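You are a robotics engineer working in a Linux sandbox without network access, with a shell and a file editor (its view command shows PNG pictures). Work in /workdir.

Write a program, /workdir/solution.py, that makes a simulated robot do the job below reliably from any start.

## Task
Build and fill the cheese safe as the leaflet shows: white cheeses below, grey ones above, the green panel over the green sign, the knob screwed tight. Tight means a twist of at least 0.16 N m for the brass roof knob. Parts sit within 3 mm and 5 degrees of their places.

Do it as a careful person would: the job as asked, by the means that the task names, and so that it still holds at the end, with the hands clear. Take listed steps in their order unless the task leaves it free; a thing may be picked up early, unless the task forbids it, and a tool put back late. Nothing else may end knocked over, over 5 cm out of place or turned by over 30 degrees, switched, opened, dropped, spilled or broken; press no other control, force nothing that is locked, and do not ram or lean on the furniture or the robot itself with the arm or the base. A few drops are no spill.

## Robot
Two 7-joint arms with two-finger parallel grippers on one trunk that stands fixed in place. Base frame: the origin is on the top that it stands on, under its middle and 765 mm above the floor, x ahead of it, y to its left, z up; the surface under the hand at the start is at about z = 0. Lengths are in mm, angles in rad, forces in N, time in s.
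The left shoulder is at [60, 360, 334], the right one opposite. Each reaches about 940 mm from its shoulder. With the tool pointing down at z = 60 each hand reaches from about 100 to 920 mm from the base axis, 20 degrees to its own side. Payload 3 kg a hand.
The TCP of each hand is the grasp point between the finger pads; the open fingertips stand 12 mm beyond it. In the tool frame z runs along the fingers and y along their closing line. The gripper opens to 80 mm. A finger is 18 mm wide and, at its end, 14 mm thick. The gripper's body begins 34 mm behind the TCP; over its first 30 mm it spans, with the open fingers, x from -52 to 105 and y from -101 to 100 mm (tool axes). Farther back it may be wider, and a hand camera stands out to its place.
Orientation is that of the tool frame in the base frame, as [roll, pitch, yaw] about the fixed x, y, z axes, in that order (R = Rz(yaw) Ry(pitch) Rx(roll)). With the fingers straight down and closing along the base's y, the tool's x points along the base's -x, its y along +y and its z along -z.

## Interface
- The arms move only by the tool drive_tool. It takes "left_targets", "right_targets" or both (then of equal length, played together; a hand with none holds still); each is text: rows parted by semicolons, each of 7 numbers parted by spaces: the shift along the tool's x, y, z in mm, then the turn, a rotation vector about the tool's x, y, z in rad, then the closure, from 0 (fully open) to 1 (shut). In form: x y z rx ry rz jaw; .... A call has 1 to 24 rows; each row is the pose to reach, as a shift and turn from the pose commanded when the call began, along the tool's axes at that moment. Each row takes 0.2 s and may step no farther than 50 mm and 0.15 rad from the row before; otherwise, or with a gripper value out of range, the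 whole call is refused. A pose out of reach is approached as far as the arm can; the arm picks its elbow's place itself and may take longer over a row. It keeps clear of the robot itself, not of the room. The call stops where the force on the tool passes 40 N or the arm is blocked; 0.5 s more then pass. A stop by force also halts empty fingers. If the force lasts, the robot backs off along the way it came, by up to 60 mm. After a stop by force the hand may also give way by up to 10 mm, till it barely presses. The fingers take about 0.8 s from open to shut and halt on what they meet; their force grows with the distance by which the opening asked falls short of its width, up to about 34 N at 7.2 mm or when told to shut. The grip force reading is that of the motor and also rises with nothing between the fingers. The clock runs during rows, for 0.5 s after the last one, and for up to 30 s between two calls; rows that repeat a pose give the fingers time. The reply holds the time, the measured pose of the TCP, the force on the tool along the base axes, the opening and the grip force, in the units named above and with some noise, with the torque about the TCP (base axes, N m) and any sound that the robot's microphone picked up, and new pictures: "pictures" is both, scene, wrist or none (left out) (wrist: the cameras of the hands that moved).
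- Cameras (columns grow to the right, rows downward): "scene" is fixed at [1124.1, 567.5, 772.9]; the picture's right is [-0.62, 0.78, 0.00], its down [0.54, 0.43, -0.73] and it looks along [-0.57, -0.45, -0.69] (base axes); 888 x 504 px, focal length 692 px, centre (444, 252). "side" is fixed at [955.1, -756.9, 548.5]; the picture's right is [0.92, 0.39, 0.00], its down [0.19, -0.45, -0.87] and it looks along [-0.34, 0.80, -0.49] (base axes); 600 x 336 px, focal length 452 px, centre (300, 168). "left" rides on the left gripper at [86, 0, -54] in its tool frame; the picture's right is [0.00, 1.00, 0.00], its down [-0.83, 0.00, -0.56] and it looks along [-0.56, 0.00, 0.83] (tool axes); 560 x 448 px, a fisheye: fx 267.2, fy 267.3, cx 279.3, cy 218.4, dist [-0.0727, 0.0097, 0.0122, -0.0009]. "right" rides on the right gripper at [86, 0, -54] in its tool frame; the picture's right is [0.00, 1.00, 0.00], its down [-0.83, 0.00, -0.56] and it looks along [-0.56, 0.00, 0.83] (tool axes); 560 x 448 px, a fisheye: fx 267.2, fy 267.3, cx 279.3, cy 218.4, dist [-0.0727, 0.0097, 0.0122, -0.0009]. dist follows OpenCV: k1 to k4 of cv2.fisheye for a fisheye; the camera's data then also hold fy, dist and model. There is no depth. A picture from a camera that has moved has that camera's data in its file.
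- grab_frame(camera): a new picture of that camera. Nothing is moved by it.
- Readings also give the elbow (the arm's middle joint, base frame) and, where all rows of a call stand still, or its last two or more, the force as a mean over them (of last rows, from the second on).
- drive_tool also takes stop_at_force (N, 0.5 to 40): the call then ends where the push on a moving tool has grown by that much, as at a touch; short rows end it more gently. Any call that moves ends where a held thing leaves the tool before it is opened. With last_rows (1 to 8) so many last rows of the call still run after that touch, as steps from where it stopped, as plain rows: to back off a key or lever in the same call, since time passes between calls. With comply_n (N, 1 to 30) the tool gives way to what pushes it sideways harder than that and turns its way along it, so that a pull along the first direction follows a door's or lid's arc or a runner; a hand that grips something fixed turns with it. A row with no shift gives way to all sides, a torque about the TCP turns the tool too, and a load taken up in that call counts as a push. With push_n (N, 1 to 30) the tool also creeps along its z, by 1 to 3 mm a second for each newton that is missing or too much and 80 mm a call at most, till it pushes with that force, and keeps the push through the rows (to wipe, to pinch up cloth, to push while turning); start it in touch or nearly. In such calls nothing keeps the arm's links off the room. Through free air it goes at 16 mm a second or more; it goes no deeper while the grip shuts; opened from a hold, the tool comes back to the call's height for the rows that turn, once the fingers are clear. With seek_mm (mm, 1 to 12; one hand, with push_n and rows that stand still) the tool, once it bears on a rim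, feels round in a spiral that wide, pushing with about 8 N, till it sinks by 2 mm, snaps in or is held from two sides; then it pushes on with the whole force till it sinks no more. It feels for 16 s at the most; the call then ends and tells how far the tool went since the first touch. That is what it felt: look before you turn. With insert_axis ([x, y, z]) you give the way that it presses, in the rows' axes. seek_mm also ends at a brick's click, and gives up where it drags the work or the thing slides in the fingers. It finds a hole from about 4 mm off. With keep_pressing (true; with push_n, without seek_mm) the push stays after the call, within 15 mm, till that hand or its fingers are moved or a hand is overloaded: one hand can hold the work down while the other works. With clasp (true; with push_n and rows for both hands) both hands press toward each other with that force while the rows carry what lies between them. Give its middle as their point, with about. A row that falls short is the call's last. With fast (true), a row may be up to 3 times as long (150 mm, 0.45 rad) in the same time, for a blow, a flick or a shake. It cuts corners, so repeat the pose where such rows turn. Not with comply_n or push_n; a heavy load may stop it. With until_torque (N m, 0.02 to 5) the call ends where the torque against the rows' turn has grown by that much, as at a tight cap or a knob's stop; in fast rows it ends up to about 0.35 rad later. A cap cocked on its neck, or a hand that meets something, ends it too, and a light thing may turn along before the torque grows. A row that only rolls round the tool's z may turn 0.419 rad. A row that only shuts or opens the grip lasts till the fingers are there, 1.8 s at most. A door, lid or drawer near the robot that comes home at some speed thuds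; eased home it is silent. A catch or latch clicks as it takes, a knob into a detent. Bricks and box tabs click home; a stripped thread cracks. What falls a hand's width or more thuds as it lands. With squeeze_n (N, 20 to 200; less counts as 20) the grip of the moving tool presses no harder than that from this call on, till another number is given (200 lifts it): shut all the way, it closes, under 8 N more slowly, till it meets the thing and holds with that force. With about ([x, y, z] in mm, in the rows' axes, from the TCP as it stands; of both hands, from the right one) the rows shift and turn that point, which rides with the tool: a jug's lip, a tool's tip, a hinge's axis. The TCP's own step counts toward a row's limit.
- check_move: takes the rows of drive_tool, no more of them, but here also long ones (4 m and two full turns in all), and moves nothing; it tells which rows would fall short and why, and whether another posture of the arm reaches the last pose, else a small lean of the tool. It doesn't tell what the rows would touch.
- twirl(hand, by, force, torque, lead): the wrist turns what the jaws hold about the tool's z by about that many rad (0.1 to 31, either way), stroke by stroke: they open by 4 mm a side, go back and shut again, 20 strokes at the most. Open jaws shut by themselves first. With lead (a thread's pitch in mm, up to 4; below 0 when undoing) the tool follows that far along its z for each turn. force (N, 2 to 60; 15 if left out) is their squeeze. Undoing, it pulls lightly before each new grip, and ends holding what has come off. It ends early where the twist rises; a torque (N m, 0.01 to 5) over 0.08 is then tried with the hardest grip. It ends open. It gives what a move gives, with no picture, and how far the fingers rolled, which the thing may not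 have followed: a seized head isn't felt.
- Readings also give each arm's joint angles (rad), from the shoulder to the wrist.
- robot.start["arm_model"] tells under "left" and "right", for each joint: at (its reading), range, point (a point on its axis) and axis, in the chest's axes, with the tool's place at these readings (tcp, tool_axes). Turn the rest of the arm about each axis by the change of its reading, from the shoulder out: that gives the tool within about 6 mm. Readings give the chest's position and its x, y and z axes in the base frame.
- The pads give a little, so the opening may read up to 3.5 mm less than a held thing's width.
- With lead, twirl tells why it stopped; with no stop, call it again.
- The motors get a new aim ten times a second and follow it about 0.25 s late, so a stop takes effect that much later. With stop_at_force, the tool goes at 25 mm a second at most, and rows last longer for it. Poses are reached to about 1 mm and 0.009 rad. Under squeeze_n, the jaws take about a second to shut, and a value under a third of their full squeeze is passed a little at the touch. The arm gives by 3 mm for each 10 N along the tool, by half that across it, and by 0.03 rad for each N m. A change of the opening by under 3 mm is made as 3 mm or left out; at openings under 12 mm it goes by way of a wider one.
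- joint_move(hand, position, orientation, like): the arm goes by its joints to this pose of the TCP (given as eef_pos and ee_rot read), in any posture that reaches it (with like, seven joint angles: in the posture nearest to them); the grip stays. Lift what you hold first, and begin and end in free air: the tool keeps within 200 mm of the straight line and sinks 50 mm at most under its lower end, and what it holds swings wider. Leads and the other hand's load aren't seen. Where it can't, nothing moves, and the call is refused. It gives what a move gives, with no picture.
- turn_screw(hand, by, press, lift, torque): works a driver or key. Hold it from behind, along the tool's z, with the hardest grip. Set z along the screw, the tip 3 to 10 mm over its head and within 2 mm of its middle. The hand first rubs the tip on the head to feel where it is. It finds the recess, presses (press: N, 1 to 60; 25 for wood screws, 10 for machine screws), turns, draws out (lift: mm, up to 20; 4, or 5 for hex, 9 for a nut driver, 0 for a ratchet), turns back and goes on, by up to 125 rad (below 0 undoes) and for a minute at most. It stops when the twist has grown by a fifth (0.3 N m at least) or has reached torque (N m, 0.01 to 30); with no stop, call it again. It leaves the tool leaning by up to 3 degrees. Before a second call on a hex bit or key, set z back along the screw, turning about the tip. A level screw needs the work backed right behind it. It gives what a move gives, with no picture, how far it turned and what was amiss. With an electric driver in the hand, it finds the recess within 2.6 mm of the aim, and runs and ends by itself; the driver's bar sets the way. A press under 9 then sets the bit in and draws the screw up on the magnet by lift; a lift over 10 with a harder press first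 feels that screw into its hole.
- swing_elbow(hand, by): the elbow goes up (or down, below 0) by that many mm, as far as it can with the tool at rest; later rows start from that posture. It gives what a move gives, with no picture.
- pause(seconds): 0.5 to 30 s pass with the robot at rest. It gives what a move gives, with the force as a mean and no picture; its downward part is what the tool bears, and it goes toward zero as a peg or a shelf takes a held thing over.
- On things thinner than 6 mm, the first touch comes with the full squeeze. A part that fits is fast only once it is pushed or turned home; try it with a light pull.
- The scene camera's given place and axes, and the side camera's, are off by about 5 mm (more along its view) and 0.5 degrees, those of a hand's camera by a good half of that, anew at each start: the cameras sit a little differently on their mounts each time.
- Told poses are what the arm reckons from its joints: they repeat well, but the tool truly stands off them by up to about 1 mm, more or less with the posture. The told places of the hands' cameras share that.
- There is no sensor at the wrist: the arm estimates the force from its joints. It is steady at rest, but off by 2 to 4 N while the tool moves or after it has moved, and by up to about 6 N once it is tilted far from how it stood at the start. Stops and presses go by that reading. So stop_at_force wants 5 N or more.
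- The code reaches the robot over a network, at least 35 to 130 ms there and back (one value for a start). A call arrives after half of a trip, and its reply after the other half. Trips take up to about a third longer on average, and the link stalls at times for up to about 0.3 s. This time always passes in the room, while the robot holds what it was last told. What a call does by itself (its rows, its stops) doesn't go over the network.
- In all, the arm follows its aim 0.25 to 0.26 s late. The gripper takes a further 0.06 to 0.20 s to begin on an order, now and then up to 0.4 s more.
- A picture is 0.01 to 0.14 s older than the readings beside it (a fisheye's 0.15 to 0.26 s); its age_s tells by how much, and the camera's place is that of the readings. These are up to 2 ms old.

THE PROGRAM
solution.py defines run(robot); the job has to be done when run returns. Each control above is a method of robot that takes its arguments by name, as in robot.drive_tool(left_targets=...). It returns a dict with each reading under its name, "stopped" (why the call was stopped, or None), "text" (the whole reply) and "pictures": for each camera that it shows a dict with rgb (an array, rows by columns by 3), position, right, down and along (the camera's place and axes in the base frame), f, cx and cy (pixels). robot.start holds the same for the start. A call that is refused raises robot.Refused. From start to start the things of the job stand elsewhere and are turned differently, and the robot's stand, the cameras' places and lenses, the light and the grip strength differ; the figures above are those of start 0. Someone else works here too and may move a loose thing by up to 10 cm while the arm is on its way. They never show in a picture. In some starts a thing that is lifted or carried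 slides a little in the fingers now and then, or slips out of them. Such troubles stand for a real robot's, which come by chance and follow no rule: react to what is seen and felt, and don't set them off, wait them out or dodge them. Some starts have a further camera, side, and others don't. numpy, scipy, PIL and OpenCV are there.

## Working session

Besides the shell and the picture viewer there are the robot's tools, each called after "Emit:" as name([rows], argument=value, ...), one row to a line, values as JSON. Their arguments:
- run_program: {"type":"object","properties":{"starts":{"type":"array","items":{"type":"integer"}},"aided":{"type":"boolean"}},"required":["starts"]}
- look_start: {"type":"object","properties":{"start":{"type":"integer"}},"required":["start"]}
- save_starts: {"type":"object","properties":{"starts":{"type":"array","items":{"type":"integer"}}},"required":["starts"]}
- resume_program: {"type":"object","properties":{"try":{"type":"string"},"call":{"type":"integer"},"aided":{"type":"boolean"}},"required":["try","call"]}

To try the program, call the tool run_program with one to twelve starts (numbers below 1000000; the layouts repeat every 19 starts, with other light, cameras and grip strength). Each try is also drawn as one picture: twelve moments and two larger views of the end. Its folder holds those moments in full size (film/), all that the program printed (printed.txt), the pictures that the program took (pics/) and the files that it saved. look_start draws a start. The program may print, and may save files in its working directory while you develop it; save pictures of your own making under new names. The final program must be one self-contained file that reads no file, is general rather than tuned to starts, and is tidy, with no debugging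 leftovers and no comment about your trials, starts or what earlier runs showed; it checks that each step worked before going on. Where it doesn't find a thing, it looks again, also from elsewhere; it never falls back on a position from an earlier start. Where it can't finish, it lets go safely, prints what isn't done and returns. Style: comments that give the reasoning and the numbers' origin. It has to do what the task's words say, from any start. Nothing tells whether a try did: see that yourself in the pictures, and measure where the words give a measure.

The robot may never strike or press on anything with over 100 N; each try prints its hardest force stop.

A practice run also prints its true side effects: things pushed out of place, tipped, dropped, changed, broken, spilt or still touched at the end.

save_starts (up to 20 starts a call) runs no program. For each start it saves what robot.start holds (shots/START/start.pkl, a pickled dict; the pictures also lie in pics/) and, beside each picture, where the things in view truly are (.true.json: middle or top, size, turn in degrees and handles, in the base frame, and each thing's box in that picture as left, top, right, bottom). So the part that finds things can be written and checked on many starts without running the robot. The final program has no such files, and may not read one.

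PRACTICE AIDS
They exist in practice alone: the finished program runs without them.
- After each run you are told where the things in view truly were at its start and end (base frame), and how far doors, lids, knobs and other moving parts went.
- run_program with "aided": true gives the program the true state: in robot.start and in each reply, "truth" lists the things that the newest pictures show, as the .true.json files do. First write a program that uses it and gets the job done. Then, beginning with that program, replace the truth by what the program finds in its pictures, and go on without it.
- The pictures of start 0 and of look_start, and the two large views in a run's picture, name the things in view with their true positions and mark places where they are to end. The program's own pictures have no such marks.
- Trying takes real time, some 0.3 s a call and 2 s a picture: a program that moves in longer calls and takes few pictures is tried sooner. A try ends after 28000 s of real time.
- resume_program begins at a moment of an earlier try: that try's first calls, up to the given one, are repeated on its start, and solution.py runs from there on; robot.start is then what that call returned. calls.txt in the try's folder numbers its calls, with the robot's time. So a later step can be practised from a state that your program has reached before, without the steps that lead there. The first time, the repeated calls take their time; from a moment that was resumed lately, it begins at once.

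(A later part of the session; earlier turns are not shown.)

Emit:
run_program(starts=[34,35,36,37,38,39,40,41,42,43,47,50])

```text
start 34: the program ran to its end; ended at 925 s after 370 calls; force stops 0; side effects: none; picture: runs/024_start34/film.png
truly, at the start (base frame, mm): cheese safe base middle [494.0, 70.0, 14.0], turned 99.0 degrees; goat cheese dish middle [730.0, -195.0, 24.0], turned -89.0 degrees; cheese safe shelf middle [653.0, -337.0, 48.0], turned 89.0 degrees; white goat cheese middle [684.0, 244.0, 19.0], turned 89.0 degrees; white goat cheese middle [524.0, 248.0, 19.0], turned 89.0 degrees; ash goat cheese middle [604.0, 246.0, 19.0], turned 89.0 degrees; ash goat cheese middle [267.0, 379.0, 11.0], turned -106.0 degrees; grooved corner post middle [685.0, 304.0, 66.0], turned 89.0 degrees; grooved corner post middle [605.0, 306.0, 66.0], turned 89.0 degrees; grooved corner post middle [525.0, 308.0, 66.0], turned 89.0 degrees; grooved corner post middle [445.0, 309.0, 66.0], turned 89.0 degrees; plain gauze panel middle [447.0, 413.0, 55.0], turned 89.0 degrees; plain gauze panel middle [527.0, 412.0, 55.0], turned 89.0 degrees; plain gauze panel middle [687.0, 408.0, 55.0], turned 89.0 degrees; green gauze panel middle [607.0, 410.0, 55.0], turned 89.0 degrees; cheese safe roof middle [478.0, -243.0, 36.0], turned -87.0 degrees
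truly, at the end (base frame, mm): cheese safe base middle [494.0, 70.0, 14.0], turned 99.0 degrees; goat cheese dish middle [495.0, 70.0, 41.0], turned 99.0 degrees; cheese safe shelf middle [494.0, 71.0, 63.0], turned 99.0 degrees; white goat cheese middle [499.0, 41.0, 42.0], turned 52.0 degrees; white goat cheese middle [491.0, 100.0, 42.0], turned -37.0 degrees; ash goat cheese middle [498.0, 42.0, 85.0], turned 97.0 degrees; ash goat cheese middle [489.0, 99.0, 85.0], turned -37.0 degrees; grooved corner post middle [574.0, 11.0, 66.0], turned 98.0 degrees; grooved corner post middle [415.0, 129.0, 66.0], turned 98.0 degrees; grooved corner post middle [553.0, 150.0, 66.0], turned 98.0 degrees; grooved corner post middle [435.0, -10.0, 66.0], turned 9.0 degrees; plain gauze panel middle [504.0, 1.0, 75.0], turned 9.0 degrees; plain gauze panel middle [425.0, 59.0, 75.0], turned 98.0 degrees; plain gauze panel middle [484.0, 139.0, 75.0], turned 8.0 degrees; green gauze panel middle [564.0, 80.0, 75.0], turned 98.0 degrees; cheese safe roof middle [494.0, 69.0, 144.0], turned -82.0 degrees
.4]
=== advance roof call 326 t 673 real 890
plan roof for seat right [ 478.  -242.9    8. ] yaw 3.2 tilt 0.0 hand .5] yaw 93.2 tilt 15.0 open 49.6 cost 1.6
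      elbow 0.51 -> 0.25 in 1.3 s [ 0.   0.1 -0.3] [ 0.1  0.1 -0.1] aim [-3.1 -1.7  1.4] [ 0.4 -0.5  0.4] None [-2.7  0.5  2.7  2.7 -0.3  1.   0.2]
  look 0.85 [0.2 0.1 0. ] [-0.  0. -0.]
  look 0.76 [-0.  0.  0.] [-0.   0.   0.1]
  between 0.74 [-0.1 -0.1  0. ] [-0.4  0.   0. ]
  grip 33.8 38.6 [0.  0.5 1.7]
  held 0.80 [ 0.1  0.  -0.2] [-0.1  0.1 -0.1] 
  held 0.79 [ 0.1 -0.  -0.1] [-0.  -0.1 -0. ] 
  safe 0.78 [ 0.1 -1.1 -0.4] [-0.1 -0.2  0.3]
  settled [ 0.1 -0.3  7.9] [-0.  -0.3 -0.1]
      stop: stopped in row 6 (right hand): the force on the tool changed by as much as was asked; the commanded pose now lies on the row's line, as far along as t short [0.3 0.3 4.1] [-0.1  0.  -0.1] F [ 1.  -0.3 -2. ] T [0.0, 0.03, 0.21] 
  down: h -0.7 [ 1.  -0.3 -2. ]
  check 0.86 free 0.86 [-0.1  0.1 -0.6] [ 0.1  0.1 -0.1]
=== advance knob call 347 t 719 real 941
plan knob for seat right [ 667.3 -172.1    8. ] yaw 16.0 tilt 0.0 hand 1. ] yaw 61.0 tilt 0.0 open 46 cost 0.1
  look 0.74 [-0.1 -0.   0. ] [-0.   0.   0.7]
  look 0.76 [0.1 0.3 0. ] [-0.   0.   0.8]
  between 0.62 [0.  0.7 0. ] [-0.1  0.4  0.5]
  grip 28.8 38.6 [ 0.9 -0.4  1. ]
  held 0.65 [-0.6  0.1 -0. ] [-0.1  0.  -0. ] 
  held 0.59 [ 0.  -0.1 -0. ] [ 0.  0. -0.] 
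  safe 0.85 [ 0.1  0.2 -0.7] [ 0.1  0.  -0.1]
  held 0.55 [ 0. -0. -0.] [ 0.  0. -0.] 
  safe 0.85 [-0.3 -0.3 -0. ] [-0.  0. -0.]
  settled [ 0.1  0.2 15.3] [ 0.3 -0.2  0.1]
      stop: stopped in row 2 (right hand): the force on the tool changed by as much as was asked; the commanded pose now lies on the row's line, as far along as t short [-0.3  0.9  3.5] [ 0.3 -0.1  0.1] F [ 0.  -0.5  1.2] T [0.0, -0.1, 0.3] 
  down: h 6.7 [ 0.  -0.5  1.2]
  twirl 14.992 None [492.1  68.9 185.7] [-0.4  1.   0.9] 45.1
  twirl 14.992 None [490.8  67.9 184.9] [ 1.4  0.8 -0.5] 45.3
  twirl 7.226 the twist at the wrist rose to the torque asked for [492.4  67.7 184.8] [ 0.9  0.6 -0.9] 45.3
  safe 0.85 [-0.4 -0.3  0.2] [ 0.   0.  -0.5]
  check 0.75 free 0.77 [-0.4  0.6  0.2] [-0.8  0.6  0.3]
                                                                                                                                                                                                                                                                                                            
done 16/16 real 1277 []

start 35: the program ran to its end; ended at 960 s after 366 calls; force stops 0; side effects: none; picture: runs/024_start35/film.png
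truly, at the start (base frame, mm): cheese safe base middle [592.0, 46.0, 14.0], turned 108.0 degrees; goat cheese dish middle [677.0, -192.0, 26.0], turned 90.0 degrees; cheese safe shelf middle [699.0, -343.0, 48.0], turned -179.0 degrees; white goat cheese middle [684.0, 244.0, 19.0], turned 89.0 degrees; white goat cheese middle [524.0, 248.0, 19.0], turned 89.0 degrees; ash goat cheese middle [604.0, 246.0, 19.0], turned 89.0 degrees; ash goat cheese middle [287.0, 360.0, 11.0], turned 80.0 degrees; grooved corner post middle [685.0, 304.0, 66.0], turned 89.0 degrees; grooved corner post middle [605.0, 306.0, 66.0], turned 89.0 degrees; grooved corner post middle [525.0, 308.0, 66.0], turned 89.0 degrees; grooved corner post middle [445.0, 309.0, 66.0], turned 89.0 degrees; plain gauze panel middle [447.0, 413.0, 55.0], turned 89.0 degrees; plain gauze panel middle [527.0, 412.0, 55.0], turned 89.0 degrees; plain gauze panel middle [687.0, 408.0, 55.0], turned 89.0 degrees; green gauze panel middle [607.0, 410.0, 55.0], turned 89.0 degrees; cheese safe roof middle [417.0, -308.0, 36.0], turned -160.0 degrees
truly, at the end (base frame, mm): cheese safe base middle [592.0, 46.0, 14.0], turned 108.0 degrees; goat cheese dish middle [591.0, 46.0, 41.0], turned 108.0 degrees; cheese safe shelf middle [592.0, 46.0, 63.0], turned -72.0 degrees; white goat cheese middle [601.0, 18.0, 42.0], turned 47.0 degrees; white goat cheese middle [582.0, 74.0, 42.0], turned -74.0 degrees; ash goat cheese middle [601.0, 17.0, 85.0], turned -104.0 degrees; ash goat cheese middle [583.0, 75.0, 85.0], turned -22.0 degrees; grooved corner post middle [504.0, 91.0, 66.0], turned 107.0 degrees; grooved corner post middle [637.0, 134.0, 66.0], turned 108.0 degrees; grooved corner post middle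 [680.0, 1.0, 66.0], turned 107.0 degrees; grooved corner post middle [547.0, -42.0, 66.0], turned 18.0 degrees; plain gauze panel middle [613.0, -21.0, 75.0], turned 18.0 degrees; plain gauze panel middle [525.0, 25.0, 75.0], turned 107.0 degrees; plain gauze panel middle [571.0, 113.0, 75.0], turned 18.0 degrees; green gauze panel middle [659.0, 67.0, 75.0], turned 108.0 degrees; cheese safe roof middle [592.0, 46.0, 144.0], turned -163.0 degrees
.   0. ] [ 0.1  0.  -0. ] 
  safe 0.69 [-0.1  0.3  0.3] [-0.   0.1  0.1]
  held 0.74 [-0.4 -0.1  1.4] [-0.1  0.6  0. ] SLID 0.76
  safe 0.67 [ 0.  -0.2  0.2] [-0. -0. -0.]
  settled [-0.1 -0.  96.8] [-0.1  0.4  0.1]
  held 0.77 [-0.   0.1  0. ] [ 0.1 -0.1 -0.1] 
  down: h -2.1 [-3.1  0.3  2.8]
  safe 0.67 [-0.1 -0.  -0.8] [-0.  0.  0.]
  check 0.87 free 0.89 [-0.1  1.7  2.3] [ 0.3 -0.4  0.3]
=== advance roof call 319 t 700 real 888
plan roof for seat right [ 417.5 -308.5    8. ] yaw 19.5 tilt 0.0 hand .5] yaw 19.5 tilt 15.0 open 49.6 cost 1.8
  look 0.80 [0.1 0.5 0. ] [ 0. -0.  0.]
  look 0.75 [-0.   0.1  0. ] [ 0.  0. -0.]
  between 0.78 [0.1 0.1 0. ] [-0.1  0.8  0. ]
  grip 33.9 23.8 [-0.2  1.   1.1]
  held 0.73 [-0.2 -0.  -0.1] [ 0.1  0.2 -0.3] 
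  held 0.71 [ 0.   0.  -0.1] [ 0.   0.1 -0. ] 
  safe 0.74 [ 0.8  0.4 -0. ] [-0.  -0.   0.2]
  settled [ 0.2 -0.2  7.4] [-0.1  0.6 -0.3]
  down: h -1.1 [-1.8 -0.7  4.1]
  check 0.83 free 0.83 [ 0.7  0.2 -0.7] [ 0.1  0.1 -0.3]
=== advance knob call 337 t 740 real 935
plan knob for seat right [ 562.9 -293.3    8. ] yaw 2.4 tilt 0.0 hand 1. ] yaw 47.4 tilt 0.0 open 46 cost 0.6
  look 0.79 [ 0.6  1.  -0. ] [-0.   0.   1.2]
  look 0.78 [-0.   0.2  0. ] [-0.   0.   0.2]
  between 0.68 [0.6 0.6 0. ] [-0.3  0.2 -0.5]
  grip 29.1 24.2 [-1.5  1.6  0.9]
  held 0.66 [-1.1 -0.  -0. ] [-0.  0. -0.] 
  held 0.67 [-0.  -0.1 -0. ] [ 0.1  0.  -0. ] 
  safe 0.80 [ 0.4  0.2 -0.4] [-0.   0.  -0.3]
  held 0.62 [ 0.   0.1 -0. ] [-0.  0. -0.] 
  safe 0.78 [-0.4 -0.1  0.1] [0. 0. 0.]
  settled [-0.3 -0.5 15.7] [0.  0.1 0. ]
      stop: stopped in row 3 (right hand): the force on the tool changed by as much as was asked; the commanded pose now lies on the row's line, as far along as t short [1.1 0.3 4.2] [-0.1  0.   0. ] F [-0.6  1.4  1.3] T [-0.34, 0.21, 0.09] 
  down: h 6.4 [-0.6  1.4  1.3]
  twirl 14.992 None [593.3  45.5 186. ] [0.  0.7 0.2] 45.3
  twirl 14.992 None [593.   44.1 182.8] [-2.1  0.9 -0.3] 45.2
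  twirl 7.627 the twist at the wrist rose to the torque asked for [593.   43.8 181.6] [-1.3  0.5 -0.2] 45.2
  safe 0.80 [-0.8 -0.4  0.1] [-0.2  0.  -0.8]
  check 0.74 free 0.76 [-0.3  1.   0.2] [-0.3  0.1 -0.3]
                                                                                                                                                                                                                                                                                                            
done 16/16 real 1273 []

start 36: the program ran to its end; ended at 257 s after 117 calls; force stops 0; side effects: none; picture: runs/024_start36/film.png
truly, at the start (base frame, mm): cheese safe base middle [531.0, 28.0, 14.0], turned 114.0 degrees; goat cheese dish middle [647.0, -179.0, 26.0], turned 6.0 degrees; cheese safe shelf middle [608.0, -305.0, 48.0], turned 0.0 degrees; white goat cheese middle [684.0, 244.0, 19.0], turned 89.0 degrees; white goat cheese middle [524.0, 248.0, 19.0], turned 89.0 degrees; ash goat cheese middle [583.0, 247.0, 19.0], turned -14.0 degrees; ash goat cheese middle [351.0, 391.0, 11.0], turned -100.0 degrees; grooved corner post middle [685.0, 304.0, 66.0], turned 89.0 degrees; grooved corner post middle [605.0, 306.0, 66.0], turned 89.0 degrees; grooved corner post middle [525.0, 308.0, 66.0], turned 89.0 degrees; grooved corner post middle [445.0, 309.0, 66.0], turned 89.0 degrees; plain gauze panel middle [447.0, 413.0, 55.0], turned 89.0 degrees; plain gauze panel middle [527.0, 412.0, 55.0], turned 89.0 degrees; plain gauze panel middle [687.0, 408.0, 55.0], turned 89.0 degrees; green gauze panel middle [607.0, 410.0, 55.0], turned 89.0 degrees; cheese safe roof middle [404.0, -345.0, 34.0], turned -88.0 degrees
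truly, at the end (base frame, mm): cheese safe base middle [531.0, 28.0, 14.0], turned 114.0 degrees; goat cheese dish middle [531.0, 29.0, 41.0], turned 114.0 degrees; cheese safe shelf middle [608.0, -305.0, 48.0], turned 0.0 degrees; white goat cheese middle [543.0, 1.0, 42.0], turned 53.0 degrees; white goat cheese middle [519.0, 56.0, 42.0], turned -22.0 degrees; ash goat cheese middle [582.0, 257.0, 19.0], turned -16.0 degrees; ash goat cheese middle [351.0, 391.0, 11.0], turned -100.0 degrees; grooved corner post middle [685.0, 312.0, 66.0], turned 87.0 degrees; grooved corner post middle [605.0, 316.0, 66.0], turned 87.0 degrees; grooved corner post middle [522.0, 331.0, 67.0], turned 87.0 degrees; grooved corner post middle [713.0, 169.0, 58.0], turned 90.0 degrees; plain gauze panel middle [449.0, 426.0, 55.0], turned 88.0 degrees; plain gauze panel middle [529.0, 423.0, 55.0], turned 88.0 degrees; plain gauze panel middle [689.0, 416.0, 55.0], turned 87.0 degrees; green gauze panel middle [609.0, 420.0, 55.0], turned 87.0 degrees; cheese safe roof middle [404.0, -345.0, 34.0], turned -88.0 degrees
. ] [ 0.3 -0.1  0. ]
  grip 38.5 17.8 [ 1.2 -0.9 -1. ]
  held 0.82 [-0.8  0.3  0. ] [ 0.  0. -0.] 
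      elbow 0.91 -> 0.91 in 0.9 s [ 0.   0.1 -0.1] [-0.   0.1  0. ] aim [-1.3  0.2 -0.9] [-0.1 -0.2 -0. ] None [-0.6  0.9  0.9  2.1 -2.8 -0.1 -1.5]
  held 0.77 [-0.  -0.1  0. ] [ 0.  0. -0.] 
  safe 0.77 [-0.7  0.6  0.2] [-0.2 -0.1 -0.2]
  settled [-0.6  0.2  5.4] [-0.2 -0.3  0.2]
  down: h 0.4 [-2.  -0.2 -0.1]
  safe 0.76 [ 0.5 -0.2 -0.2] [-0.   0.  -0.1]
  check 0.91 free 0.92 [-0.4  0.6 -0.9] [-0.4  0.4 -0. ]
=== advance shelf call 106 t 244 real 354
plan shelf for seat right [ 607.2 -305.7    8. ] yaw 0.4 tilt 0.0 hand 9.5] yaw 90.4 tilt 0.0 open 28 cost 0.4
shelf: the left arm is at the end of its reach; looking again.
=== take_stock call 107 t 248 real 356
shelf: the left arm is at the end of its reach; looking again.
=== take_stock call 108 t 249 real 357
shelf: the left arm is at the end of its reach; looking again.
=== take_stock call 109 t 250 real 358
shelf: the left arm is at the end of its reach; looking again.
=== take_stock call 110 t 250 real 358
shelf: the left arm is at the end of its reach; looking again.
=== take_stock call 111 t 252 real 359
shelf: the left arm is at the end of its reach; looking again.
=== take_stock call 112 t 252 real 359
shelf: the left arm is at the end of its reach; looking again.
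=== take_stock call 113 t 253 real 360
shelf: the left arm is at the end of its reach; looking again.
=== take_stock call 114 t 254 real 361
shelf: the left arm is at the end of its reach; looking again.
=== take_stock call 115 t 256 real 362
shelf: the left arm is at the end of its reach; looking again.
While clearing up: the left arm is at the end of its reach.
                                                                                                                                                                                                                                                                                                            
done 3/16 real 363 ['the left arm is at the end of its reach@107', 'the left arm is at the end of its reach@108', 'the left arm is at the end of its reach@109', 'the left arm is at the end of its reach@110', 'the left arm is at the end of its reach@111', 'the left arm is at the end of its reach@112', 'the left arm is at the end of its reach@113', 'the left arm is at the end of its reach@114', 'the left arm is at the end of its reach@115', 'the left arm is at the end of its reach@116']

start 37: the program ran to its end; ended at 214 s after 100 calls; force stops 0; side effects: garde cheese is still touched; picture: runs/024_start37/film.png
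truly, at the start (base frame, mm): cheese safe base middle [519.0, 52.0, 14.0], turned 104.0 degrees; goat cheese dish middle [674.0, -198.0, 26.0], turned 89.0 degrees; cheese safe shelf middle [632.0, -337.0, 48.0], turned -1.0 degrees; white goat cheese middle [684.0, 245.0, 19.0], turned 89.0 degrees; white goat cheese middle [524.0, 248.0, 19.0], turned 89.0 degrees; ash goat cheese middle [604.0, 246.0, 19.0], turned 89.0 degrees; ash goat cheese middle [270.0, 340.0, 11.0], turned 154.0 degrees; grooved corner post middle [685.0, 304.0, 66.0], turned 89.0 degrees; grooved corner post middle [605.0, 306.0, 66.0], turned 89.0 degrees; grooved corner post middle [525.0, 308.0, 66.0], turned 89.0 degrees; grooved corner post middle [445.0, 310.0, 66.0], turned 89.0 degrees; plain gauze panel middle [447.0, 413.0, 55.0], turned 89.0 degrees; plain gauze panel middle [527.0, 412.0, 55.0], turned 89.0 degrees; plain gauze panel middle [687.0, 408.0, 55.0], turned 89.0 degrees; green gauze panel middle [607.0, 410.0, 55.0], turned 89.0 degrees; cheese safe roof middle [394.0, -326.0, 34.0], turned 40.0 degrees
truly, at the end (base frame, mm): cheese safe base middle [519.0, 52.0, 14.0], turned 104.0 degrees; goat cheese dish middle [519.0, 53.0, 41.0], turned 104.0 degrees; cheese safe shelf middle [632.0, -337.0, 48.0], turned -1.0 degrees; white goat cheese middle [526.0, 23.0, 42.0], turned 58.0 degrees; white goat cheese middle [550.0, 212.0, 173.0], turned -174.0 degrees; ash goat cheese middle [604.0, 246.0, 19.0], turned 89.0 degrees; ash goat cheese middle [270.0, 340.0, 11.0], turned 154.0 degrees; grooved corner post middle [685.0, 304.0, 66.0], turned 89.0 degrees; grooved corner post middle [605.0, 306.0, 66.0], turned 89.0 degrees; grooved corner post middle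 [525.0, 308.0, 66.0], turned 89.0 degrees; grooved corner post middle [445.0, 310.0, 66.0], turned 89.0 degrees; plain gauze panel middle [447.0, 414.0, 55.0], turned 89.0 degrees; plain gauze panel middle [527.0, 412.0, 55.0], turned 89.0 degrees; plain gauze panel middle [687.0, 408.0, 55.0], turned 89.0 degrees; green gauze panel middle [607.0, 410.0, 55.0], turned 89.0 degrees; cheese safe roof middle [394.0, -326.0, 34.0], turned 40.0 degrees
grip 38.6 16.1 [-1.2  0.3 -0.1]
  held 0.80 [-1.1 -0.3 -0. ] [ 0. -0.  0.] 
      elbow 0.91 -> 0.91 in 0.9 s [0.  0.1 0. ] [-0.1 -0.1 -0. ] aim [-1.3 -0.7  1. ] [-0.1 -0.  -0.1] None [-0.7  0.9  1.   2.2 -2.8  0.  -1.4]
  held 0.73 [ 0.  -0.1 -0. ] [-0.  0.  0.] 
  safe 0.79 [0.2 1.  0.2] [-0.1 -0.1 -0.1]
      stop: stopped in row 3 (left hand): the arm was blocked (forearm on something outside); the commanded pose is now the measured one short [-6.  -4.6 31. ] [ 0.  -0.3 -0.1] F [ 0.8 -0.6  0.4] T [0.37, 0.2, -0.16] 
white cheese: the left hand met something; looking again.
=== take_stock call 87 t 196 real 290
white cheese: the left arm is at the end of its reach; looking again.
=== take_stock call 89 t 202 real 299
white cheese: the left arm is at the end of its reach; looking again.
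=== take_stock call 90 t 203 real 300
white cheese: the left arm is at the end of its reach; looking again.
=== take_stock call 91 t 203 real 301
white cheese: the left arm is at the end of its reach; looking again.
=== take_stock call 92 t 205 real 303
white cheese: the left arm is at the end of its reach; looking again.
=== take_stock call 93 t 206 real 304
white cheese: the left arm is at the end of its reach; looking again.
=== take_stock call 94 t 207 real 305
white cheese: the left arm is at the end of its reach; looking again.
=== take_stock call 95 t 208 real 306
white cheese: the left arm is at the end of its reach; looking again.
=== take_stock call 96 t 208 real 307
white cheese: the left arm is at the end of its reach; looking again.
  aside white cheese [698. 152.   0.] yaw 0.0 tilt 0.0
While clearing up: the left arm is at the end of its reach.
While clearing up: the left arm is at the end of its reach.
                                                                                                                                                                                                                                                                                                            
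done 2/16 real 315 ['the left hand met something@87', 'the left arm is at the end of its reach@89', 'the left arm is at the end of its reach@90', 'the left arm is at the end of its reach@91', 'the left arm is at the end of its reach@92', 'the left arm is at the end of its reach@93', 'the left arm is at the end of its reach@94', 'the left arm is at the end of its reach@95', 'the left arm is at the end of its reach@96', 'the left arm is at the end of its reach@97']

start 38: the program ran to its end; ended at 988 s after 389 calls; force stops 0; side effects: none; picture: runs/024_start38/film.png
truly, at the start (base frame, mm): cheese safe base middle [538.0, 58.0, 14.0], turned 81.0 degrees; goat cheese dish middle [674.0, -198.0, 26.0], turned 89.0 degrees; cheese safe shelf middle [590.0, -337.0, 48.0], turned 15.0 degrees; white goat cheese middle [727.0, 245.0, 19.0], turned -154.0 degrees; white goat cheese middle [524.0, 248.0, 19.0], turned 89.0 degrees; ash goat cheese middle [604.0, 246.0, 19.0], turned 89.0 degrees; ash goat cheese middle [433.0, 206.0, 17.0], turned -44.0 degrees; grooved corner post middle [685.0, 304.0, 66.0], turned 89.0 degrees; grooved corner post middle [605.0, 306.0, 66.0], turned 89.0 degrees; grooved corner post middle [525.0, 308.0, 66.0], turned 89.0 degrees; grooved corner post middle [445.0, 310.0, 66.0], turned 89.0 degrees; plain gauze panel middle [447.0, 413.0, 55.0], turned 89.0 degrees; plain gauze panel middle [527.0, 412.0, 55.0], turned 89.0 degrees; plain gauze panel middle [687.0, 408.0, 55.0], turned 89.0 degrees; green gauze panel middle [607.0, 410.0, 55.0], turned 89.0 degrees; cheese safe roof middle [380.0, -273.0, 35.0], turned -4.0 degrees
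truly, at the end (base frame, mm): cheese safe base middle [538.0, 58.0, 14.0], turned 81.0 degrees; goat cheese dish middle [538.0, 58.0, 41.0], turned 81.0 degrees; cheese safe shelf middle [539.0, 58.0, 63.0], turned 81.0 degrees; white goat cheese middle [533.0, 29.0, 42.0], turned 121.0 degrees; white goat cheese middle [543.0, 86.0, 42.0], turned -85.0 degrees; ash goat cheese middle [543.0, 87.0, 85.0], turned -146.0 degrees; ash goat cheese middle [533.0, 27.0, 85.0], turned -26.0 degrees; grooved corner post middle [480.0, 138.0, 66.0], turned 81.0 degrees; grooved corner post middle [618.0, 116.0, 66.0], turned 80.0 degrees; grooved corner post middle [596.0, -23.0, 66.0], turned 80.0 degrees; grooved corner post middle [457.0, 0.0, 66.0], turned 81.0 degrees; plain gauze panel middle [526.0, -11.0, 75.0], turned -9.0 degrees; plain gauze panel middle [468.0, 69.0, 75.0], turned 81.0 degrees; plain gauze panel middle [549.0, 127.0, 75.0], turned -10.0 degrees; green gauze panel middle [607.0, 46.0, 75.0], turned 81.0 degrees; cheese safe roof middle [537.0, 57.0, 144.0], turned -10.0 degrees
[0.5 0.  0. ] [ 0.  -0.2 -0. ]
  check 0.81 free 0.84 [3.3 0.7 2.2] [-0.2 -2.1 -0.1]
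=== advance roof call 343 t 731 real 936
plan roof for seat right [ 382.7 -273.1    9. ] yaw 85.6 tilt 4.3 hand .3] yaw -4.4 tilt 10.7 open 49.6 cost 2.0
  look 0.83 [-0.4  0.4 -0. ] [ 0.1 -0.2  0.1]
  look 0.83 [ 0.3 -0.2 -0.4] [-0.  0. -0.]
  between 0.85 [0.2 0.1 0. ] [-0. -0. -0.]
  grip 33.7 34.3 [ 0.3  0.5 -0.9]
  held 0.86 [-0.1  0.6  0. ] [-0.2 -0.  -0. ] 
  held 0.45 [-0.9 -0.   3.6] [ 0.1  0.3 -0. ] SLID 0.73
  safe 0.75 [ 1.1  0.3 -0.1] [-0.3  0.1  0.2]
  settled [-0.3  0.2  7.6] [-0.   0.3  0.3]
      stop: stopped in row 6 (right hand): the force on the tool changed by as much as was asked; the commanded pose now lies on the row's line, as far along as t short [-2.2  2.   5.3] [0.1 0.3 0.3] F [-0.8  1.6 -1.2] T [-0.11, -0.24, 0.2] 
  down: h -0.6 [-0.8  1.6 -1.2]
  check 0.80 free 0.80 [-0.6  0.8 -0.7] [ 0.  -0.   0.3]
=== advance knob call 362 t 773 real 985
plan knob for seat right [ 585.7 -163.6    8. ] yaw 22.0 tilt 0.0 hand 1. ] yaw 67.0 tilt 0.0 open 46 cost 0.1
  look 0.71 [-0.4  0.7 -0. ] [-0.   0.  -0.6]
  look 0.67 [0.2 0.3 0. ] [-0.   0.  -0.2]
  between 0.54 [0.  0.6 0. ] [-1.   0.5 -0.4]
  grip 28.9 33.9 [ 0.2  1.2 -0.5]
  held 0.61 [-0.9  0.6 -0. ] [-0.   0.1 -0. ] 
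  held 0.56 [ 0.   0.1 -0. ] [0.  0.1 0. ] 
  safe 0.82 [-1.2  0.6 -0.2] [-0.1 -0.   0.4]
  held 0.54 [-0.1  0.2 -0. ] [-0.2  0.   0. ] 
  safe 0.79 [-0.1  0.1 -0.1] [-0.  -0.  -0.1]
  settled [ 0.   0.1 15.5] [-0.  -0.3 -0.1]
      stop: stopped in row 2 (right hand): the force on the tool changed by as much as was asked; the commanded pose now lies on the row's line, as far along as t short [-0.3  0.4  3.4] [-0.2 -0.3 -0.1] F [0.  1.7 1. ] T [-0.29, -0.01, 0.08] 
  down: h 6.1 [0.  1.7 1. ]
  twirl 14.992 None [537.   58.1 186.6] [-0.4  1.8 -0.2] 45.1
  twirl 14.992 None [535.8  57.7 184.9] [-0.2  1.1 -0.4] 45.1
  twirl 7.592 the twist at the wrist rose to the torque asked for [535.8  57.2 185.4] [ 0.1  0.5 -0.8] 45.1
  safe 0.79 [-0.5 -1.5 -0. ] [-0.1 -0.  -0.9]
  check 0.78 free 0.75 [0.3 0.5 0.2] [-0.8 -0.4 -0.7]
                                                                                                                                                                                                                                                                                                            
done 16/16 real 1332 ['the white cheese slipped out of the fingers@63']

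start 39: the program ran to its end; ended at 994 s after 391 calls; force stops 0; side effects: none; picture: runs/024_start39/film.png
truly, at the start (base frame, mm): cheese safe base middle [492.0, 5.0, 14.0], turned 86.0 degrees; goat cheese dish middle [674.0, -198.0, 26.0], turned 89.0 degrees; cheese safe shelf middle [653.0, -337.0, 48.0], turned 89.0 degrees; white goat cheese middle [697.0, 249.0, 19.0], turned 92.0 degrees; white goat cheese middle [537.0, 244.0, 19.0], turned 92.0 degrees; ash goat cheese middle [617.0, 247.0, 19.0], turned 92.0 degrees; ash goat cheese middle [292.0, 391.0, 11.0], turned 98.0 degrees; grooved corner post middle [695.0, 309.0, 66.0], turned 92.0 degrees; grooved corner post middle [615.0, 307.0, 66.0], turned 92.0 degrees; grooved corner post middle [535.0, 304.0, 66.0], turned 92.0 degrees; grooved corner post middle [456.0, 302.0, 66.0], turned 92.0 degrees; plain gauze panel middle [452.0, 406.0, 55.0], turned 92.0 degrees; plain gauze panel middle [532.0, 408.0, 55.0], turned 92.0 degrees; plain gauze panel middle [692.0, 413.0, 55.0], turned 92.0 degrees; green gauze panel middle [612.0, 411.0, 55.0], turned 92.0 degrees; cheese safe roof middle [471.0, -344.0, 36.0], turned 76.0 degrees
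truly, at the end (base frame, mm): cheese safe base middle [491.0, 5.0, 14.0], turned 85.0 degrees; goat cheese dish middle [491.0, 5.0, 41.0], turned 85.0 degrees; cheese safe shelf middle [492.0, 5.0, 63.0], turned 85.0 degrees; white goat cheese middle [495.0, 35.0, 42.0], turned -78.0 degrees; white goat cheese middle [490.0, -25.0, 42.0], turned 83.0 degrees; ash goat cheese middle [491.0, -24.0, 85.0], turned 73.0 degrees; ash goat cheese middle [495.0, 35.0, 85.0], turned -26.0 degrees; grooved corner post middle [427.0, 80.0, 66.0], turned 85.0 degrees; grooved corner post middle [556.0, -71.0, 66.0], turned 85.0 degrees; grooved corner post middle [567.0, 69.0, 66.0], turned 85.0 degrees; grooved corner post middle [416.0, -60.0, 66.0], turned 85.0 degrees; plain gauze panel middle [486.0, -65.0, 75.0], turned -5.0 degrees; plain gauze panel middle [422.0, 11.0, 75.0], turned 85.0 degrees; plain gauze panel middle [498.0, 75.0, 75.0], turned -5.0 degrees; green gauze panel middle [561.0, -1.0, 75.0], turned 85.0 degrees; cheese safe roof middle [492.0, 5.0, 144.0], turned 85.0 degrees
1  1. ]
  safe 0.61 [-0.1  0.1 -0.3] [ 0.1 -0.  -0. ]
  check 0.78 free 0.83 [2.6 1.5 2.6] [ 0.3 -1.5 -0.4]
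=== advance roof call 351 t 746 real 936
plan roof for seat right [ 471.5 -343.3    8. ] yaw 76.1 tilt 0.0 hand .5] yaw 76.1 tilt 15.0 open 49.6 cost 1.6
  look 0.77 [-0.6 -0.3  0. ] [-0.  0.  0.]
  look 0.68 [-0.1 -0.1  0. ] [-0.  0. -0.]
  between 0.66 [-0.1 -0.1  0. ] [-0.6  0.2  0. ]
  grip 33.8 42.0 [-1.2  1.6  1.7]
  held 0.63 [ 0.   0.1 -0.2] [-0.2  0.2 -0. ] 
  held 0.70 [-0.1 -0.1 -0.1] [-0.   0.1  0. ] 
  safe 0.66 [-0.4 -0.7 -0.3] [-0.   0.   0.1]
  settled [-0.1  0.3  7.6] [-0.3 -0.1  0.3]
      stop: stopped in row 6 (right hand): the force on the tool changed by as much as was asked; the commanded pose now lies on the row's line, as far along as t short [-1.1  0.   3.1] [-0.3 -0.1  0.3] F [-1.5  1.1 -0.2] T [0.19, -0.1, -0.01] 
  down: h -0.5 [-1.5  1.1 -0.2]
  check 0.81 free 0.81 [ 0.4 -0.1  0. ] [-0.   0.1  0.3]
=== advance knob call 370 t 788 real 984
plan knob for seat right [ 517.3 -170.6    8. ] yaw 22.9 tilt 0.0 hand 1. ] yaw 67.9 tilt 0.0 open 46 cost 2.1
  look 0.67 [-0.2 -0.2 -0. ] [ 0.  -0.  -1.2]
  look 0.65 [0.  0.1 0. ] [ 0.  0. -0.]
  between 0.53 [-0.   0.9  0. ] [-0.   0.1  0.1]
  grip 29.1 41.9 [-0.1  0.2  1.2]
  held 0.62 [-0.7  0.2 -0. ] [0. 0. 0.] 
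  held 0.56 [ 0.1 -0.1 -0. ] [ 0. -0.  0.] 
  safe 0.71 [ 0.  -0.5 -0.2] [-0.1  0.   0.3]
  held 0.54 [-0.1  0.  -0. ] [ 0. -0.  0.] 
  safe 0.68 [-0.1 -0.1  0.1] [ 0.  0. -0.]
  settled [ 0.  -0.2 15.1] [ 0.2 -0.  -0.3]
      stop: stopped in row 2 (right hand): the force on the tool changed by as much as was asked; the commanded pose now lies on the row's line, as far along as t short [0.4 0.7 3.8] [-0.1 -0.  -0.3] F [-0.8  2.8  0.7] T [-0.14, -0.07, -0.01] 
  down: h 6.4 [-0.8  2.8  0.7]
  twirl 14.992 None [491.3   6.4 185.3] [ 0.  -0.2 -0.7] 45.0
  twirl 14.992 None [490.6   6.9 183.1] [-0.9  0.6 -0.5] 45.0
  twirl 7.802 the twist at the wrist rose to the torque asked for [490.9   6.7 181.6] [-0.7  0.5 -0.2] 45.2
  safe 0.66 [-0.1  1.2 -0.1] [ 0.1 -0.1 -1. ]
  check 0.67 free 0.68 [-0.8  0.8 -0.4] [-0.2  0.3 -0. ]
                                                                                                                                                                                                                                                                                                            
done 16/16 real 1297 ['the dish is not where it was@35']

start 40: the program ran to its end; ended at 1041 s after 429 calls; force stops 0; side effects: none; picture: runs/024_start40/film.png
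truly, at the start (base frame, mm): cheese safe base middle [517.0, 66.0, 14.0], turned 95.0 degrees; goat cheese dish middle [674.0, -198.0, 26.0], turned 89.0 degrees; cheese safe shelf middle [653.0, -337.0, 48.0], turned 89.0 degrees; white goat cheese middle [684.0, 245.0, 19.0], turned 89.0 degrees; white goat cheese middle [524.0, 248.0, 19.0], turned 89.0 degrees; ash goat cheese middle [604.0, 246.0, 19.0], turned 89.0 degrees; ash goat cheese middle [354.0, 313.0, 11.0], turned -162.0 degrees; grooved corner post middle [685.0, 304.0, 66.0], turned 89.0 degrees; grooved corner post middle [605.0, 306.0, 66.0], turned 89.0 degrees; grooved corner post middle [525.0, 308.0, 66.0], turned 89.0 degrees; grooved corner post middle [445.0, 310.0, 66.0], turned 89.0 degrees; plain gauze panel middle [447.0, 413.0, 55.0], turned 89.0 degrees; plain gauze panel middle [527.0, 412.0, 55.0], turned 89.0 degrees; plain gauze panel middle [687.0, 408.0, 55.0], turned 89.0 degrees; green gauze panel middle [607.0, 410.0, 55.0], turned 89.0 degrees; cheese safe roof middle [436.0, -278.0, 36.0], turned 84.0 degrees
truly, at the end (base frame, mm): cheese safe base middle [517.0, 66.0, 14.0], turned 95.0 degrees; goat cheese dish middle [518.0, 67.0, 41.0], turned 96.0 degrees; cheese safe shelf middle [517.0, 67.0, 63.0], turned 95.0 degrees; white goat cheese middle [520.0, 37.0, 42.0], turned 64.0 degrees; white goat cheese middle [515.0, 96.0, 42.0], turned -58.0 degrees; ash goat cheese middle [520.0, 39.0, 85.0], turned 79.0 degrees; ash goat cheese middle [514.0, 98.0, 85.0], turned 114.0 degrees; grooved corner post middle [454.0, -10.0, 66.0], turned 96.0 degrees; grooved corner post middle [594.0, 4.0, 66.0], turned 96.0 degrees; grooved corner post middle [441.0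, 129.0, 66.0], turned 95.0 degrees; grooved corner post middle [580.0, 143.0, 66.0], turned 95.0 degrees; plain gauze panel middle [523.0, -3.0, 75.0], turned 6.0 degrees; plain gauze panel middle [448.0, 60.0, 75.0], turned 95.0 degrees; plain gauze panel middle [510.0, 136.0, 75.0], turned 5.0 degrees; green gauze panel middle [587.0, 73.0, 75.0], turned 95.0 degrees; cheese safe roof middle [516.0, 66.0, 144.0], turned 95.0 degrees
al 1004
plan roof for seat right [ 435.9 -277.8    8. ] yaw 83.8 tilt 0.0 hand .5] yaw 83.8 tilt 15.0 open 49.6 cost 1.6
      elbow 0.50 -> 0.24 in 1.3 s [ 0.4 -0.2  0. ] [ 0.  -0.  -0.1] aim [-0.2 -0.7  0.6] [ 0.4 -0.1  0.1] None [-2.7  0.5  2.7  2.6 -0.3  1.   0.1]
  look 0.89 [-0.1 -0.9  0. ] [-0.  0.  0.]
  look 0.88 [0.  0.2 0. ] [-0.  0. -0.]
  between 0.85 [0.3 0.4 0. ] [ 0.1  0.2 -0. ]
  grip 33.8 27.2 [-2.5 -3.4  1.4]
  held 0.86 [-0.4  0.2 -0. ] [-0.1  0.   0.2] 
  held 0.87 [ 0.  0. -0.] [ 0. -0.  0.] 
  safe 0.75 [-0.3  0.2  0.1] [-0.1 -0.3  0. ]
  settled [-0.1 -0.1  7.8] [-0.4  0.   0. ]
      stop: stopped in row 7 (right hand): the force on the tool changed by as much as was asked; the commanded pose now lies on the row's line, as far along as t short [-2.1  0.7  3. ] [-0.1  0.1  0. ] F [-0.3 -2.1 -0.4] T [0.19, -0.14, 0.04] 
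  down: h -0.5 [-0.3 -2.1 -0.4]
  check 0.86 free 0.87 [-0.3  0.7 -0.6] [-0.   0.2  0. ]
=== advance knob call 405 t 836 real 1062
plan knob for seat right [ 565.5 -355.     8. ] yaw -3.8 tilt 0.0 hand 1. ] yaw 41.2 tilt 0.0 open 46 cost 0.7
  look 0.77 [ 0.7  0.1 -0. ] [-0.   0.  -1.3]
  look 0.79 [0.2 0.3 0. ] [-0.   0.  -0.3]
  between 0.67 [0.3 0.6 0. ] [ 0.2 -0.1  0. ]
  grip 29.0 26.9 [-0.9 -2.4 -0.6]
  held 0.73 [-0.2  0.3 -0. ] [-0.1  0.  -0. ] 
  held 0.72 [ 0. -0. -0.] [-0.1  0.  -0. ] 
  safe 0.79 [-0.9  0.4 -0.3] [-0.1  0.2  0.1]
  held 0.73 [-0. -0. -0.] [-0.  0. -0.] 
  safe 0.82 [ 0.1  0.3 -0.1] [ 0.1  0.  -0. ]
  settled [ 0.1  0.1 15.5] [-0.2 -0.1  0.1]
      stop: stopped in row 2 (right hand): the force on the tool changed by as much as was asked; the commanded pose now lies on the row's line, as far along as t short [-0.4  0.2  3.7] [-0.2 -0.1  0.1] F [-1.3 -1.6  1.3] T [0.18, -0.32, -0.01] 
  down: h 6.7 [-1.3 -1.6  1.3]
  twirl 14.992 None [516.3  65.6 185.7] [ 0.4 -1.6 -1.3] 45.1
  twirl 14.992 None [515.4  64.6 183.5] [-0.6 -2.3 -1.8] 45.1
  twirl 7.4 the twist at the wrist rose to the torque asked for [515.7  65.6 182.9] [-1.4 -1.9 -1.2] 45.4
  safe 0.85 [-0.6 -1.3 -0.1] [-0.  -0.1  0. ]
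  check 0.79 free 0.78 [0.3 0.7 0.2] [-0.5 -0.6  0.8]
                                                                                                                                                                                                                                                                                                            
done 16/16 real 1377 ['the shelf is not where it was@98']

start 41: the program ran to its end; ended at 916 s after 360 calls; force stops 0; side effects: none; picture: runs/024_start41/film.png
truly, at the start (base frame, mm): cheese safe base middle [497.0, -5.0, 14.0], turned 94.0 degrees; goat cheese dish middle [624.0, -198.0, 26.0], turned 89.0 degrees; cheese safe shelf middle [603.0, -337.0, 48.0], turned 89.0 degrees; white goat cheese middle [634.0, 245.0, 19.0], turned 89.0 degrees; white goat cheese middle [487.0, 250.0, 19.0], turned 103.0 degrees; ash goat cheese middle [554.0, 246.0, 19.0], turned 89.0 degrees; ash goat cheese middle [247.0, 400.0, 11.0], turned -89.0 degrees; grooved corner post middle [635.0, 304.0, 66.0], turned 89.0 degrees; grooved corner post middle [555.0, 306.0, 66.0], turned 89.0 degrees; grooved corner post middle [475.0, 308.0, 66.0], turned 89.0 degrees; grooved corner post middle [395.0, 310.0, 66.0], turned 89.0 degrees; plain gauze panel middle [397.0, 413.0, 55.0], turned 89.0 degrees; plain gauze panel middle [477.0, 412.0, 55.0], turned 89.0 degrees; plain gauze panel middle [637.0, 408.0, 55.0], turned 89.0 degrees; green gauze panel middle [557.0, 410.0, 55.0], turned 89.0 degrees; cheese safe roof middle [434.0, -300.0, 36.0], turned 89.0 degrees
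truly, at the end (base frame, mm): cheese safe base middle [497.0, -5.0, 14.0], turned 94.0 degrees; goat cheese dish middle [497.0, -4.0, 41.0], turned 95.0 degrees; cheese safe shelf middle [497.0, -5.0, 63.0], turned 94.0 degrees; white goat cheese middle [499.0, -36.0, 42.0], turned 48.0 degrees; white goat cheese middle [495.0, 24.0, 42.0], turned -87.0 degrees; ash goat cheese middle [498.0, -34.0, 85.0], turned 108.0 degrees; ash goat cheese middle [494.0, 24.0, 85.0], turned -54.0 degrees; grooved corner post middle [562.0, 71.0, 66.0], turned 94.0 degrees; grooved corner post middle [572.0, -69.0, 66.0], turned 94.0 degrees; grooved corner post middle [422.0, 60.0, 66.0], turned 94.0 degrees; grooved corner post middle [432.0, -80.0, 66.0], turned 4.0 degrees; plain gauze panel middle [502.0, -74.0, 75.0], turned 4.0 degrees; plain gauze panel middle [427.0, -9.0, 75.0], turned 94.0 degrees; plain gauze panel middle [492.0, 65.0, 75.0], turned 4.0 degrees; green gauze panel middle [567.0, 1.0, 75.0], turned 94.0 degrees; cheese safe roof middle [497.0, -5.0, 144.0], turned 94.0 degrees
1, 0.06] 
  down: h -0.1 [-1.1 -0.1  0.1]
  safe 0.68 [0.3 0.4 0.1] [ 0.1  0.1 -0. ]
  check 0.80 free 0.82 [-0.2  1.5  2.4] [ 0.2  0.2 -0.1]
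=== advance roof call 315 t 668 real 891
plan roof for seat right [ 433.6 -299.4    8. ] yaw 88.8 tilt 0.0 hand .5] yaw 88.8 tilt 15.0 open 49.6 cost 1.7
  look 0.77 [-0.  -0.1  0. ] [ 0.   0.  -0.1]
  look 0.61 [ 0.1 -0.   0. ] [-0.  0. -0.]
  between 0.65 [-0.3 -0.   0. ] [-0.1  0.2  0. ]
  grip 33.8 27.9 [-2.3 -3.2  0.6]
  held 0.68 [ 0.5 -0.2 -0.2] [-0.   0.   0.1] 
  held 0.76 [-0.1  0.  -0.1] [-0.  -0.1 -0.2] 
  safe 0.67 [-0.6 -0.9 -0.2] [-0.2 -0.3  0.4]
  settled [-0.  -0.1  6.9] [ 0.2  0.5 -0.3]
      stop: stopped in row 7 (right hand): the force on the tool changed by as much as was asked; the commanded pose now lies on the row's line, as far along as t short [-0.9 -0.2  2.9] [ 0.2  0.2 -0.3] F [-1.2 -1.1 -2.9] T [0.15, -0.16, 0.05] 
  down: h -1.0 [-1.2 -1.1 -2.9]
  check 0.82 free 0.82 [ 0.1  0.2 -0.3] [ 0.3  0.3 -0.3]
=== advance knob call 335 t 712 real 942
plan knob for seat right [ 454.3 -171.9    8. ] yaw 4.0 tilt 0.0 hand 1. ] yaw 94.0 tilt 0.0 open 46 cost 4.5
  look 0.63 [-0.3  0.1  0. ] [0.  0.  1.4]
  look 0.60 [ 0.3 -0.1 -0. ] [0.  0.  0.4]
  between 0.45 [0.  0.3 0. ] [0.  0.1 0.4]
  grip 29.0 28.3 [-1.6 -0.8  0. ]
  held 0.59 [-0.3 -0.1 -0. ] [-0.1 -0.  -0. ] 
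  held 0.54 [-0.1 -0.  -0. ] [0. 0. 0.] 
  safe 0.78 [-0.5  0.5 -0.7] [ 0.1  0.2 -0.2]
  held 0.51 [ 0.  -0.2 -0. ] [ 0.1 -0.   0. ] 
  safe 0.76 [ 0.3 -0.1  0.1] [-0. -0. -0.]
  settled [ 0.2  0.  15.5] [-0.2 -0.1  0.4]
      stop: stopped in row 2 (right hand): the force on the tool changed by as much as was asked; the commanded pose now lies on the row's line, as far along as t short [0.4 0.2 3.4] [-0.2 -0.1  0.4] F [-1.9 -1.  -0.2] T [0.1, -0.21, 0.17] 
  down: h 6.4 [-1.9 -1.  -0.2]
  twirl 14.992 None [496.1  -5.3 185. ] [-0.2 -0.5 -1.3] 45.2
  twirl 14.992 None [495.1  -4.7 182.5] [ 2.5  0.1 -3.1] 45.2
  twirl 7.226 the twist at the wrist rose to the torque asked for [494.2  -4.5 182.3] [ 0.6 -0.1 -3.4] 45.4
  safe 0.80 [ 0.4 -0.4  0.2] [-0.  -0.  -0.7]
  check 0.72 free 0.73 [ 0.1  0.8 -0.2] [-0.6 -0.   1.2]
                                                                                                                                                                                                                                                                                                            
done 16/16 real 1258 []

start 42: the program ran to its end; ended at 1252 s after 583 calls; force stops 1, the hardest at 44 N; side effects: none; picture: runs/024_start42/film.png
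truly, at the start (base frame, mm): cheese safe base middle [641.0, 9.0, 14.0], turned 87.0 degrees; goat cheese dish middle [674.0, -198.0, 26.0], turned 89.0 degrees; cheese safe shelf middle [653.0, -337.0, 48.0], turned 89.0 degrees; white goat cheese middle [732.0, 444.0, 19.0], turned -92.0 degrees; white goat cheese middle [504.0, 241.0, 19.0], turned 101.0 degrees; ash goat cheese middle [604.0, 246.0, 19.0], turned 89.0 degrees; ash goat cheese middle [392.0, 410.0, 16.0], turned -144.0 degrees; grooved corner post middle [685.0, 304.0, 66.0], turned 89.0 degrees; grooved corner post middle [605.0, 306.0, 66.0], turned 89.0 degrees; grooved corner post middle [525.0, 308.0, 66.0], turned 89.0 degrees; grooved corner post middle [445.0, 309.0, 66.0], turned 89.0 degrees; plain gauze panel middle [447.0, 413.0, 55.0], turned 89.0 degrees; plain gauze panel middle [527.0, 412.0, 55.0], turned 89.0 degrees; plain gauze panel middle [687.0, 408.0, 55.0], turned 89.0 degrees; green gauze panel middle [607.0, 410.0, 55.0], turned 89.0 degrees; cheese safe roof middle [438.0, -299.0, 36.0], turned 6.0 degrees
truly, at the end (base frame, mm): cheese safe base middle [641.0, 9.0, 14.0], turned 87.0 degrees; goat cheese dish middle [641.0, 8.0, 41.0], turned 87.0 degrees; cheese safe shelf middle [641.0, 9.0, 63.0], turned 87.0 degrees; white goat cheese middle [639.0, -22.0, 42.0], turned 175.0 degrees; white goat cheese middle [642.0, 39.0, 42.0], turned -29.0 degrees; ash goat cheese middle [639.0, -22.0, 85.0], turned -95.0 degrees; ash goat cheese middle [643.0, 38.0, 85.0], turned -116.0 degrees; grooved corner post middle [574.0, 82.0, 66.0], turned 87.0 degrees; grooved corner post middle [714.0, 75.0, 66.0], turned 87.0 degrees; grooved corner post middle [707.0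, -65.0, 66.0], turned -3.0 degrees; grooved corner post middle [567.0, -58.0, 66.0], turned 87.0 degrees; plain gauze panel middle [475.0, 242.0, 11.0], turned -1.0 degrees; plain gauze panel middle [571.0, 13.0, 75.0], turned 88.0 degrees; plain gauze panel middle [645.0, 79.0, 75.0], turned -4.0 degrees; green gauze panel middle [607.0, 410.0, 55.0], turned 89.0 degrees; cheese safe roof middle [438.0, -299.0, 36.0], turned 6.0 degrees
nel call 536 t 1149 real 1339
plan plain panel for seat right [ 596.  -399.    -7.6] yaw -1.8 tilt 18.7 hand .3] yaw -1.8 tilt 18.7 open 22 cost 2.4
  look 0.45 [ 7.3  0.6 -0.7] [ 0.2 -2.7  0.5]
plain panel: the plain panel is not where it was; looking again.
=== take_stock call 539 t 1158 real 1346
=== advance plain panel call 553 t 1184 real 1372
plan plain panel for seat right [ 595.  -396.8   -1.6] yaw -2.7 tilt 25.9 hand 2] yaw 177.3 tilt 25.9 open 22 cost 3.5
  look 0.45 [-2.2 -1.4  1. ] [-0.4  0.4 -1.1]
  look 0.40 [-18.4  -3.4  -8. ] [ 0.4  7.3 -2.6]
plain panel: the plain panel is not where it was; looking again.
=== take_stock call 558 t 1200 real 1386
      elbow 0.35 -> 0.25 in 1.1 s [ 0.  -0.4  0.1] [-0.   0.1 -0.1] aim [-0.5  0.4  0.7] [-0.2  0.3 -0.1] None [ 0.5  0.4 -0.7  1.8  0.3  1.4  0.2]
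      elbow 0.31 -> 0.25 in 1.0 s [-0.1  0.1  0. ] [ 0.   0.1 -0. ] aim [-0.9  1.3  0.9] [-0.2  0.2 -0.3] None [ 0.4 -0.5 -0.5  2.6 -0.3  1.   0.2]
   gone: green panel [609.7 408.4   9.2] yaw 84.8 tilt 5.2
   gone: plain panel [ 583.6 -393.5  -23.9] yaw -8.8 tilt 21.2
   tried [0.39 0.24 0.29 0.66 0.33]
   found panel [ 613.8 -387.8    0. ] yaw -0.9 tilt 0.0 0.93
=== advance plain panel call 577 t 1235 real 1422
plan plain panel for seat right [ 613.8 -387.8    0. ] yaw -0.9 tilt 0.0 hand 7.5] yaw -0.9 tilt 0.0 open 22 cost 8.2
  look 0.38 [-1.1 -4.5  0. ] [-0.  -0.  -0.5]
plain panel: the plain panel is not where it was; looking again.
      elbow 0.26 -> 0.17 in 1.1 s [ 0.3 -0.1  0.1] [-0.2  0.2  0. ] aim [-0.8  1.   1. ] [-0.4  0.2 -0.4] None [ 0.3 -0.5 -0.3  2.6 -0.2  1.   0.1]
                                                                                                                                                                                                                                                                                                            
done 12/16 real 1435 ['the left hand met something@92', 'the plain panel is not where it was@178', 'a post nearby is not where it was@212', 'the plain panel is not where it was@382', 'the plain panel is not where it was@402', 'the plain panel is not where it was@420', 'the fingers did not close on the plain panel@447', 'the plain panel is not where it was@471', 'the plain panel is not where it was@489', 'the plain panel is not between the fingers@518', 'the plain panel is not where it was@539', 'the plain panel is not where it was@558', 'the plain panel is not where it was@580']

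start 43: the program ran to its end; ended at 939 s after 371 calls; force stops 0; side effects: none; picture: runs/024_start43/film.png
truly, at the start (base frame, mm): cheese safe base middle [539.0, 36.0, 14.0], turned 67.0 degrees; goat cheese dish middle [624.0, -198.0, 26.0], turned 89.0 degrees; cheese safe shelf middle [603.0, -337.0, 48.0], turned 89.0 degrees; white goat cheese middle [640.0, 245.0, 19.0], turned 90.0 degrees; white goat cheese middle [480.0, 244.0, 19.0], turned 90.0 degrees; ash goat cheese middle [580.0, 244.0, 19.0], turned -156.0 degrees; ash goat cheese middle [358.0, 224.0, 19.0], turned 65.0 degrees; grooved corner post middle [639.0, 305.0, 66.0], turned 90.0 degrees; grooved corner post middle [559.0, 304.0, 66.0], turned 90.0 degrees; grooved corner post middle [479.0, 304.0, 66.0], turned 90.0 degrees; grooved corner post middle [399.0, 303.0, 66.0], turned 90.0 degrees; plain gauze panel middle [398.0, 407.0, 55.0], turned 90.0 degrees; plain gauze panel middle [478.0, 408.0, 55.0], turned 90.0 degrees; plain gauze panel middle [638.0, 409.0, 55.0], turned 90.0 degrees; green gauze panel middle [558.0, 408.0, 55.0], turned 90.0 degrees; cheese safe roof middle [378.0, -292.0, 36.0], turned -112.0 degrees
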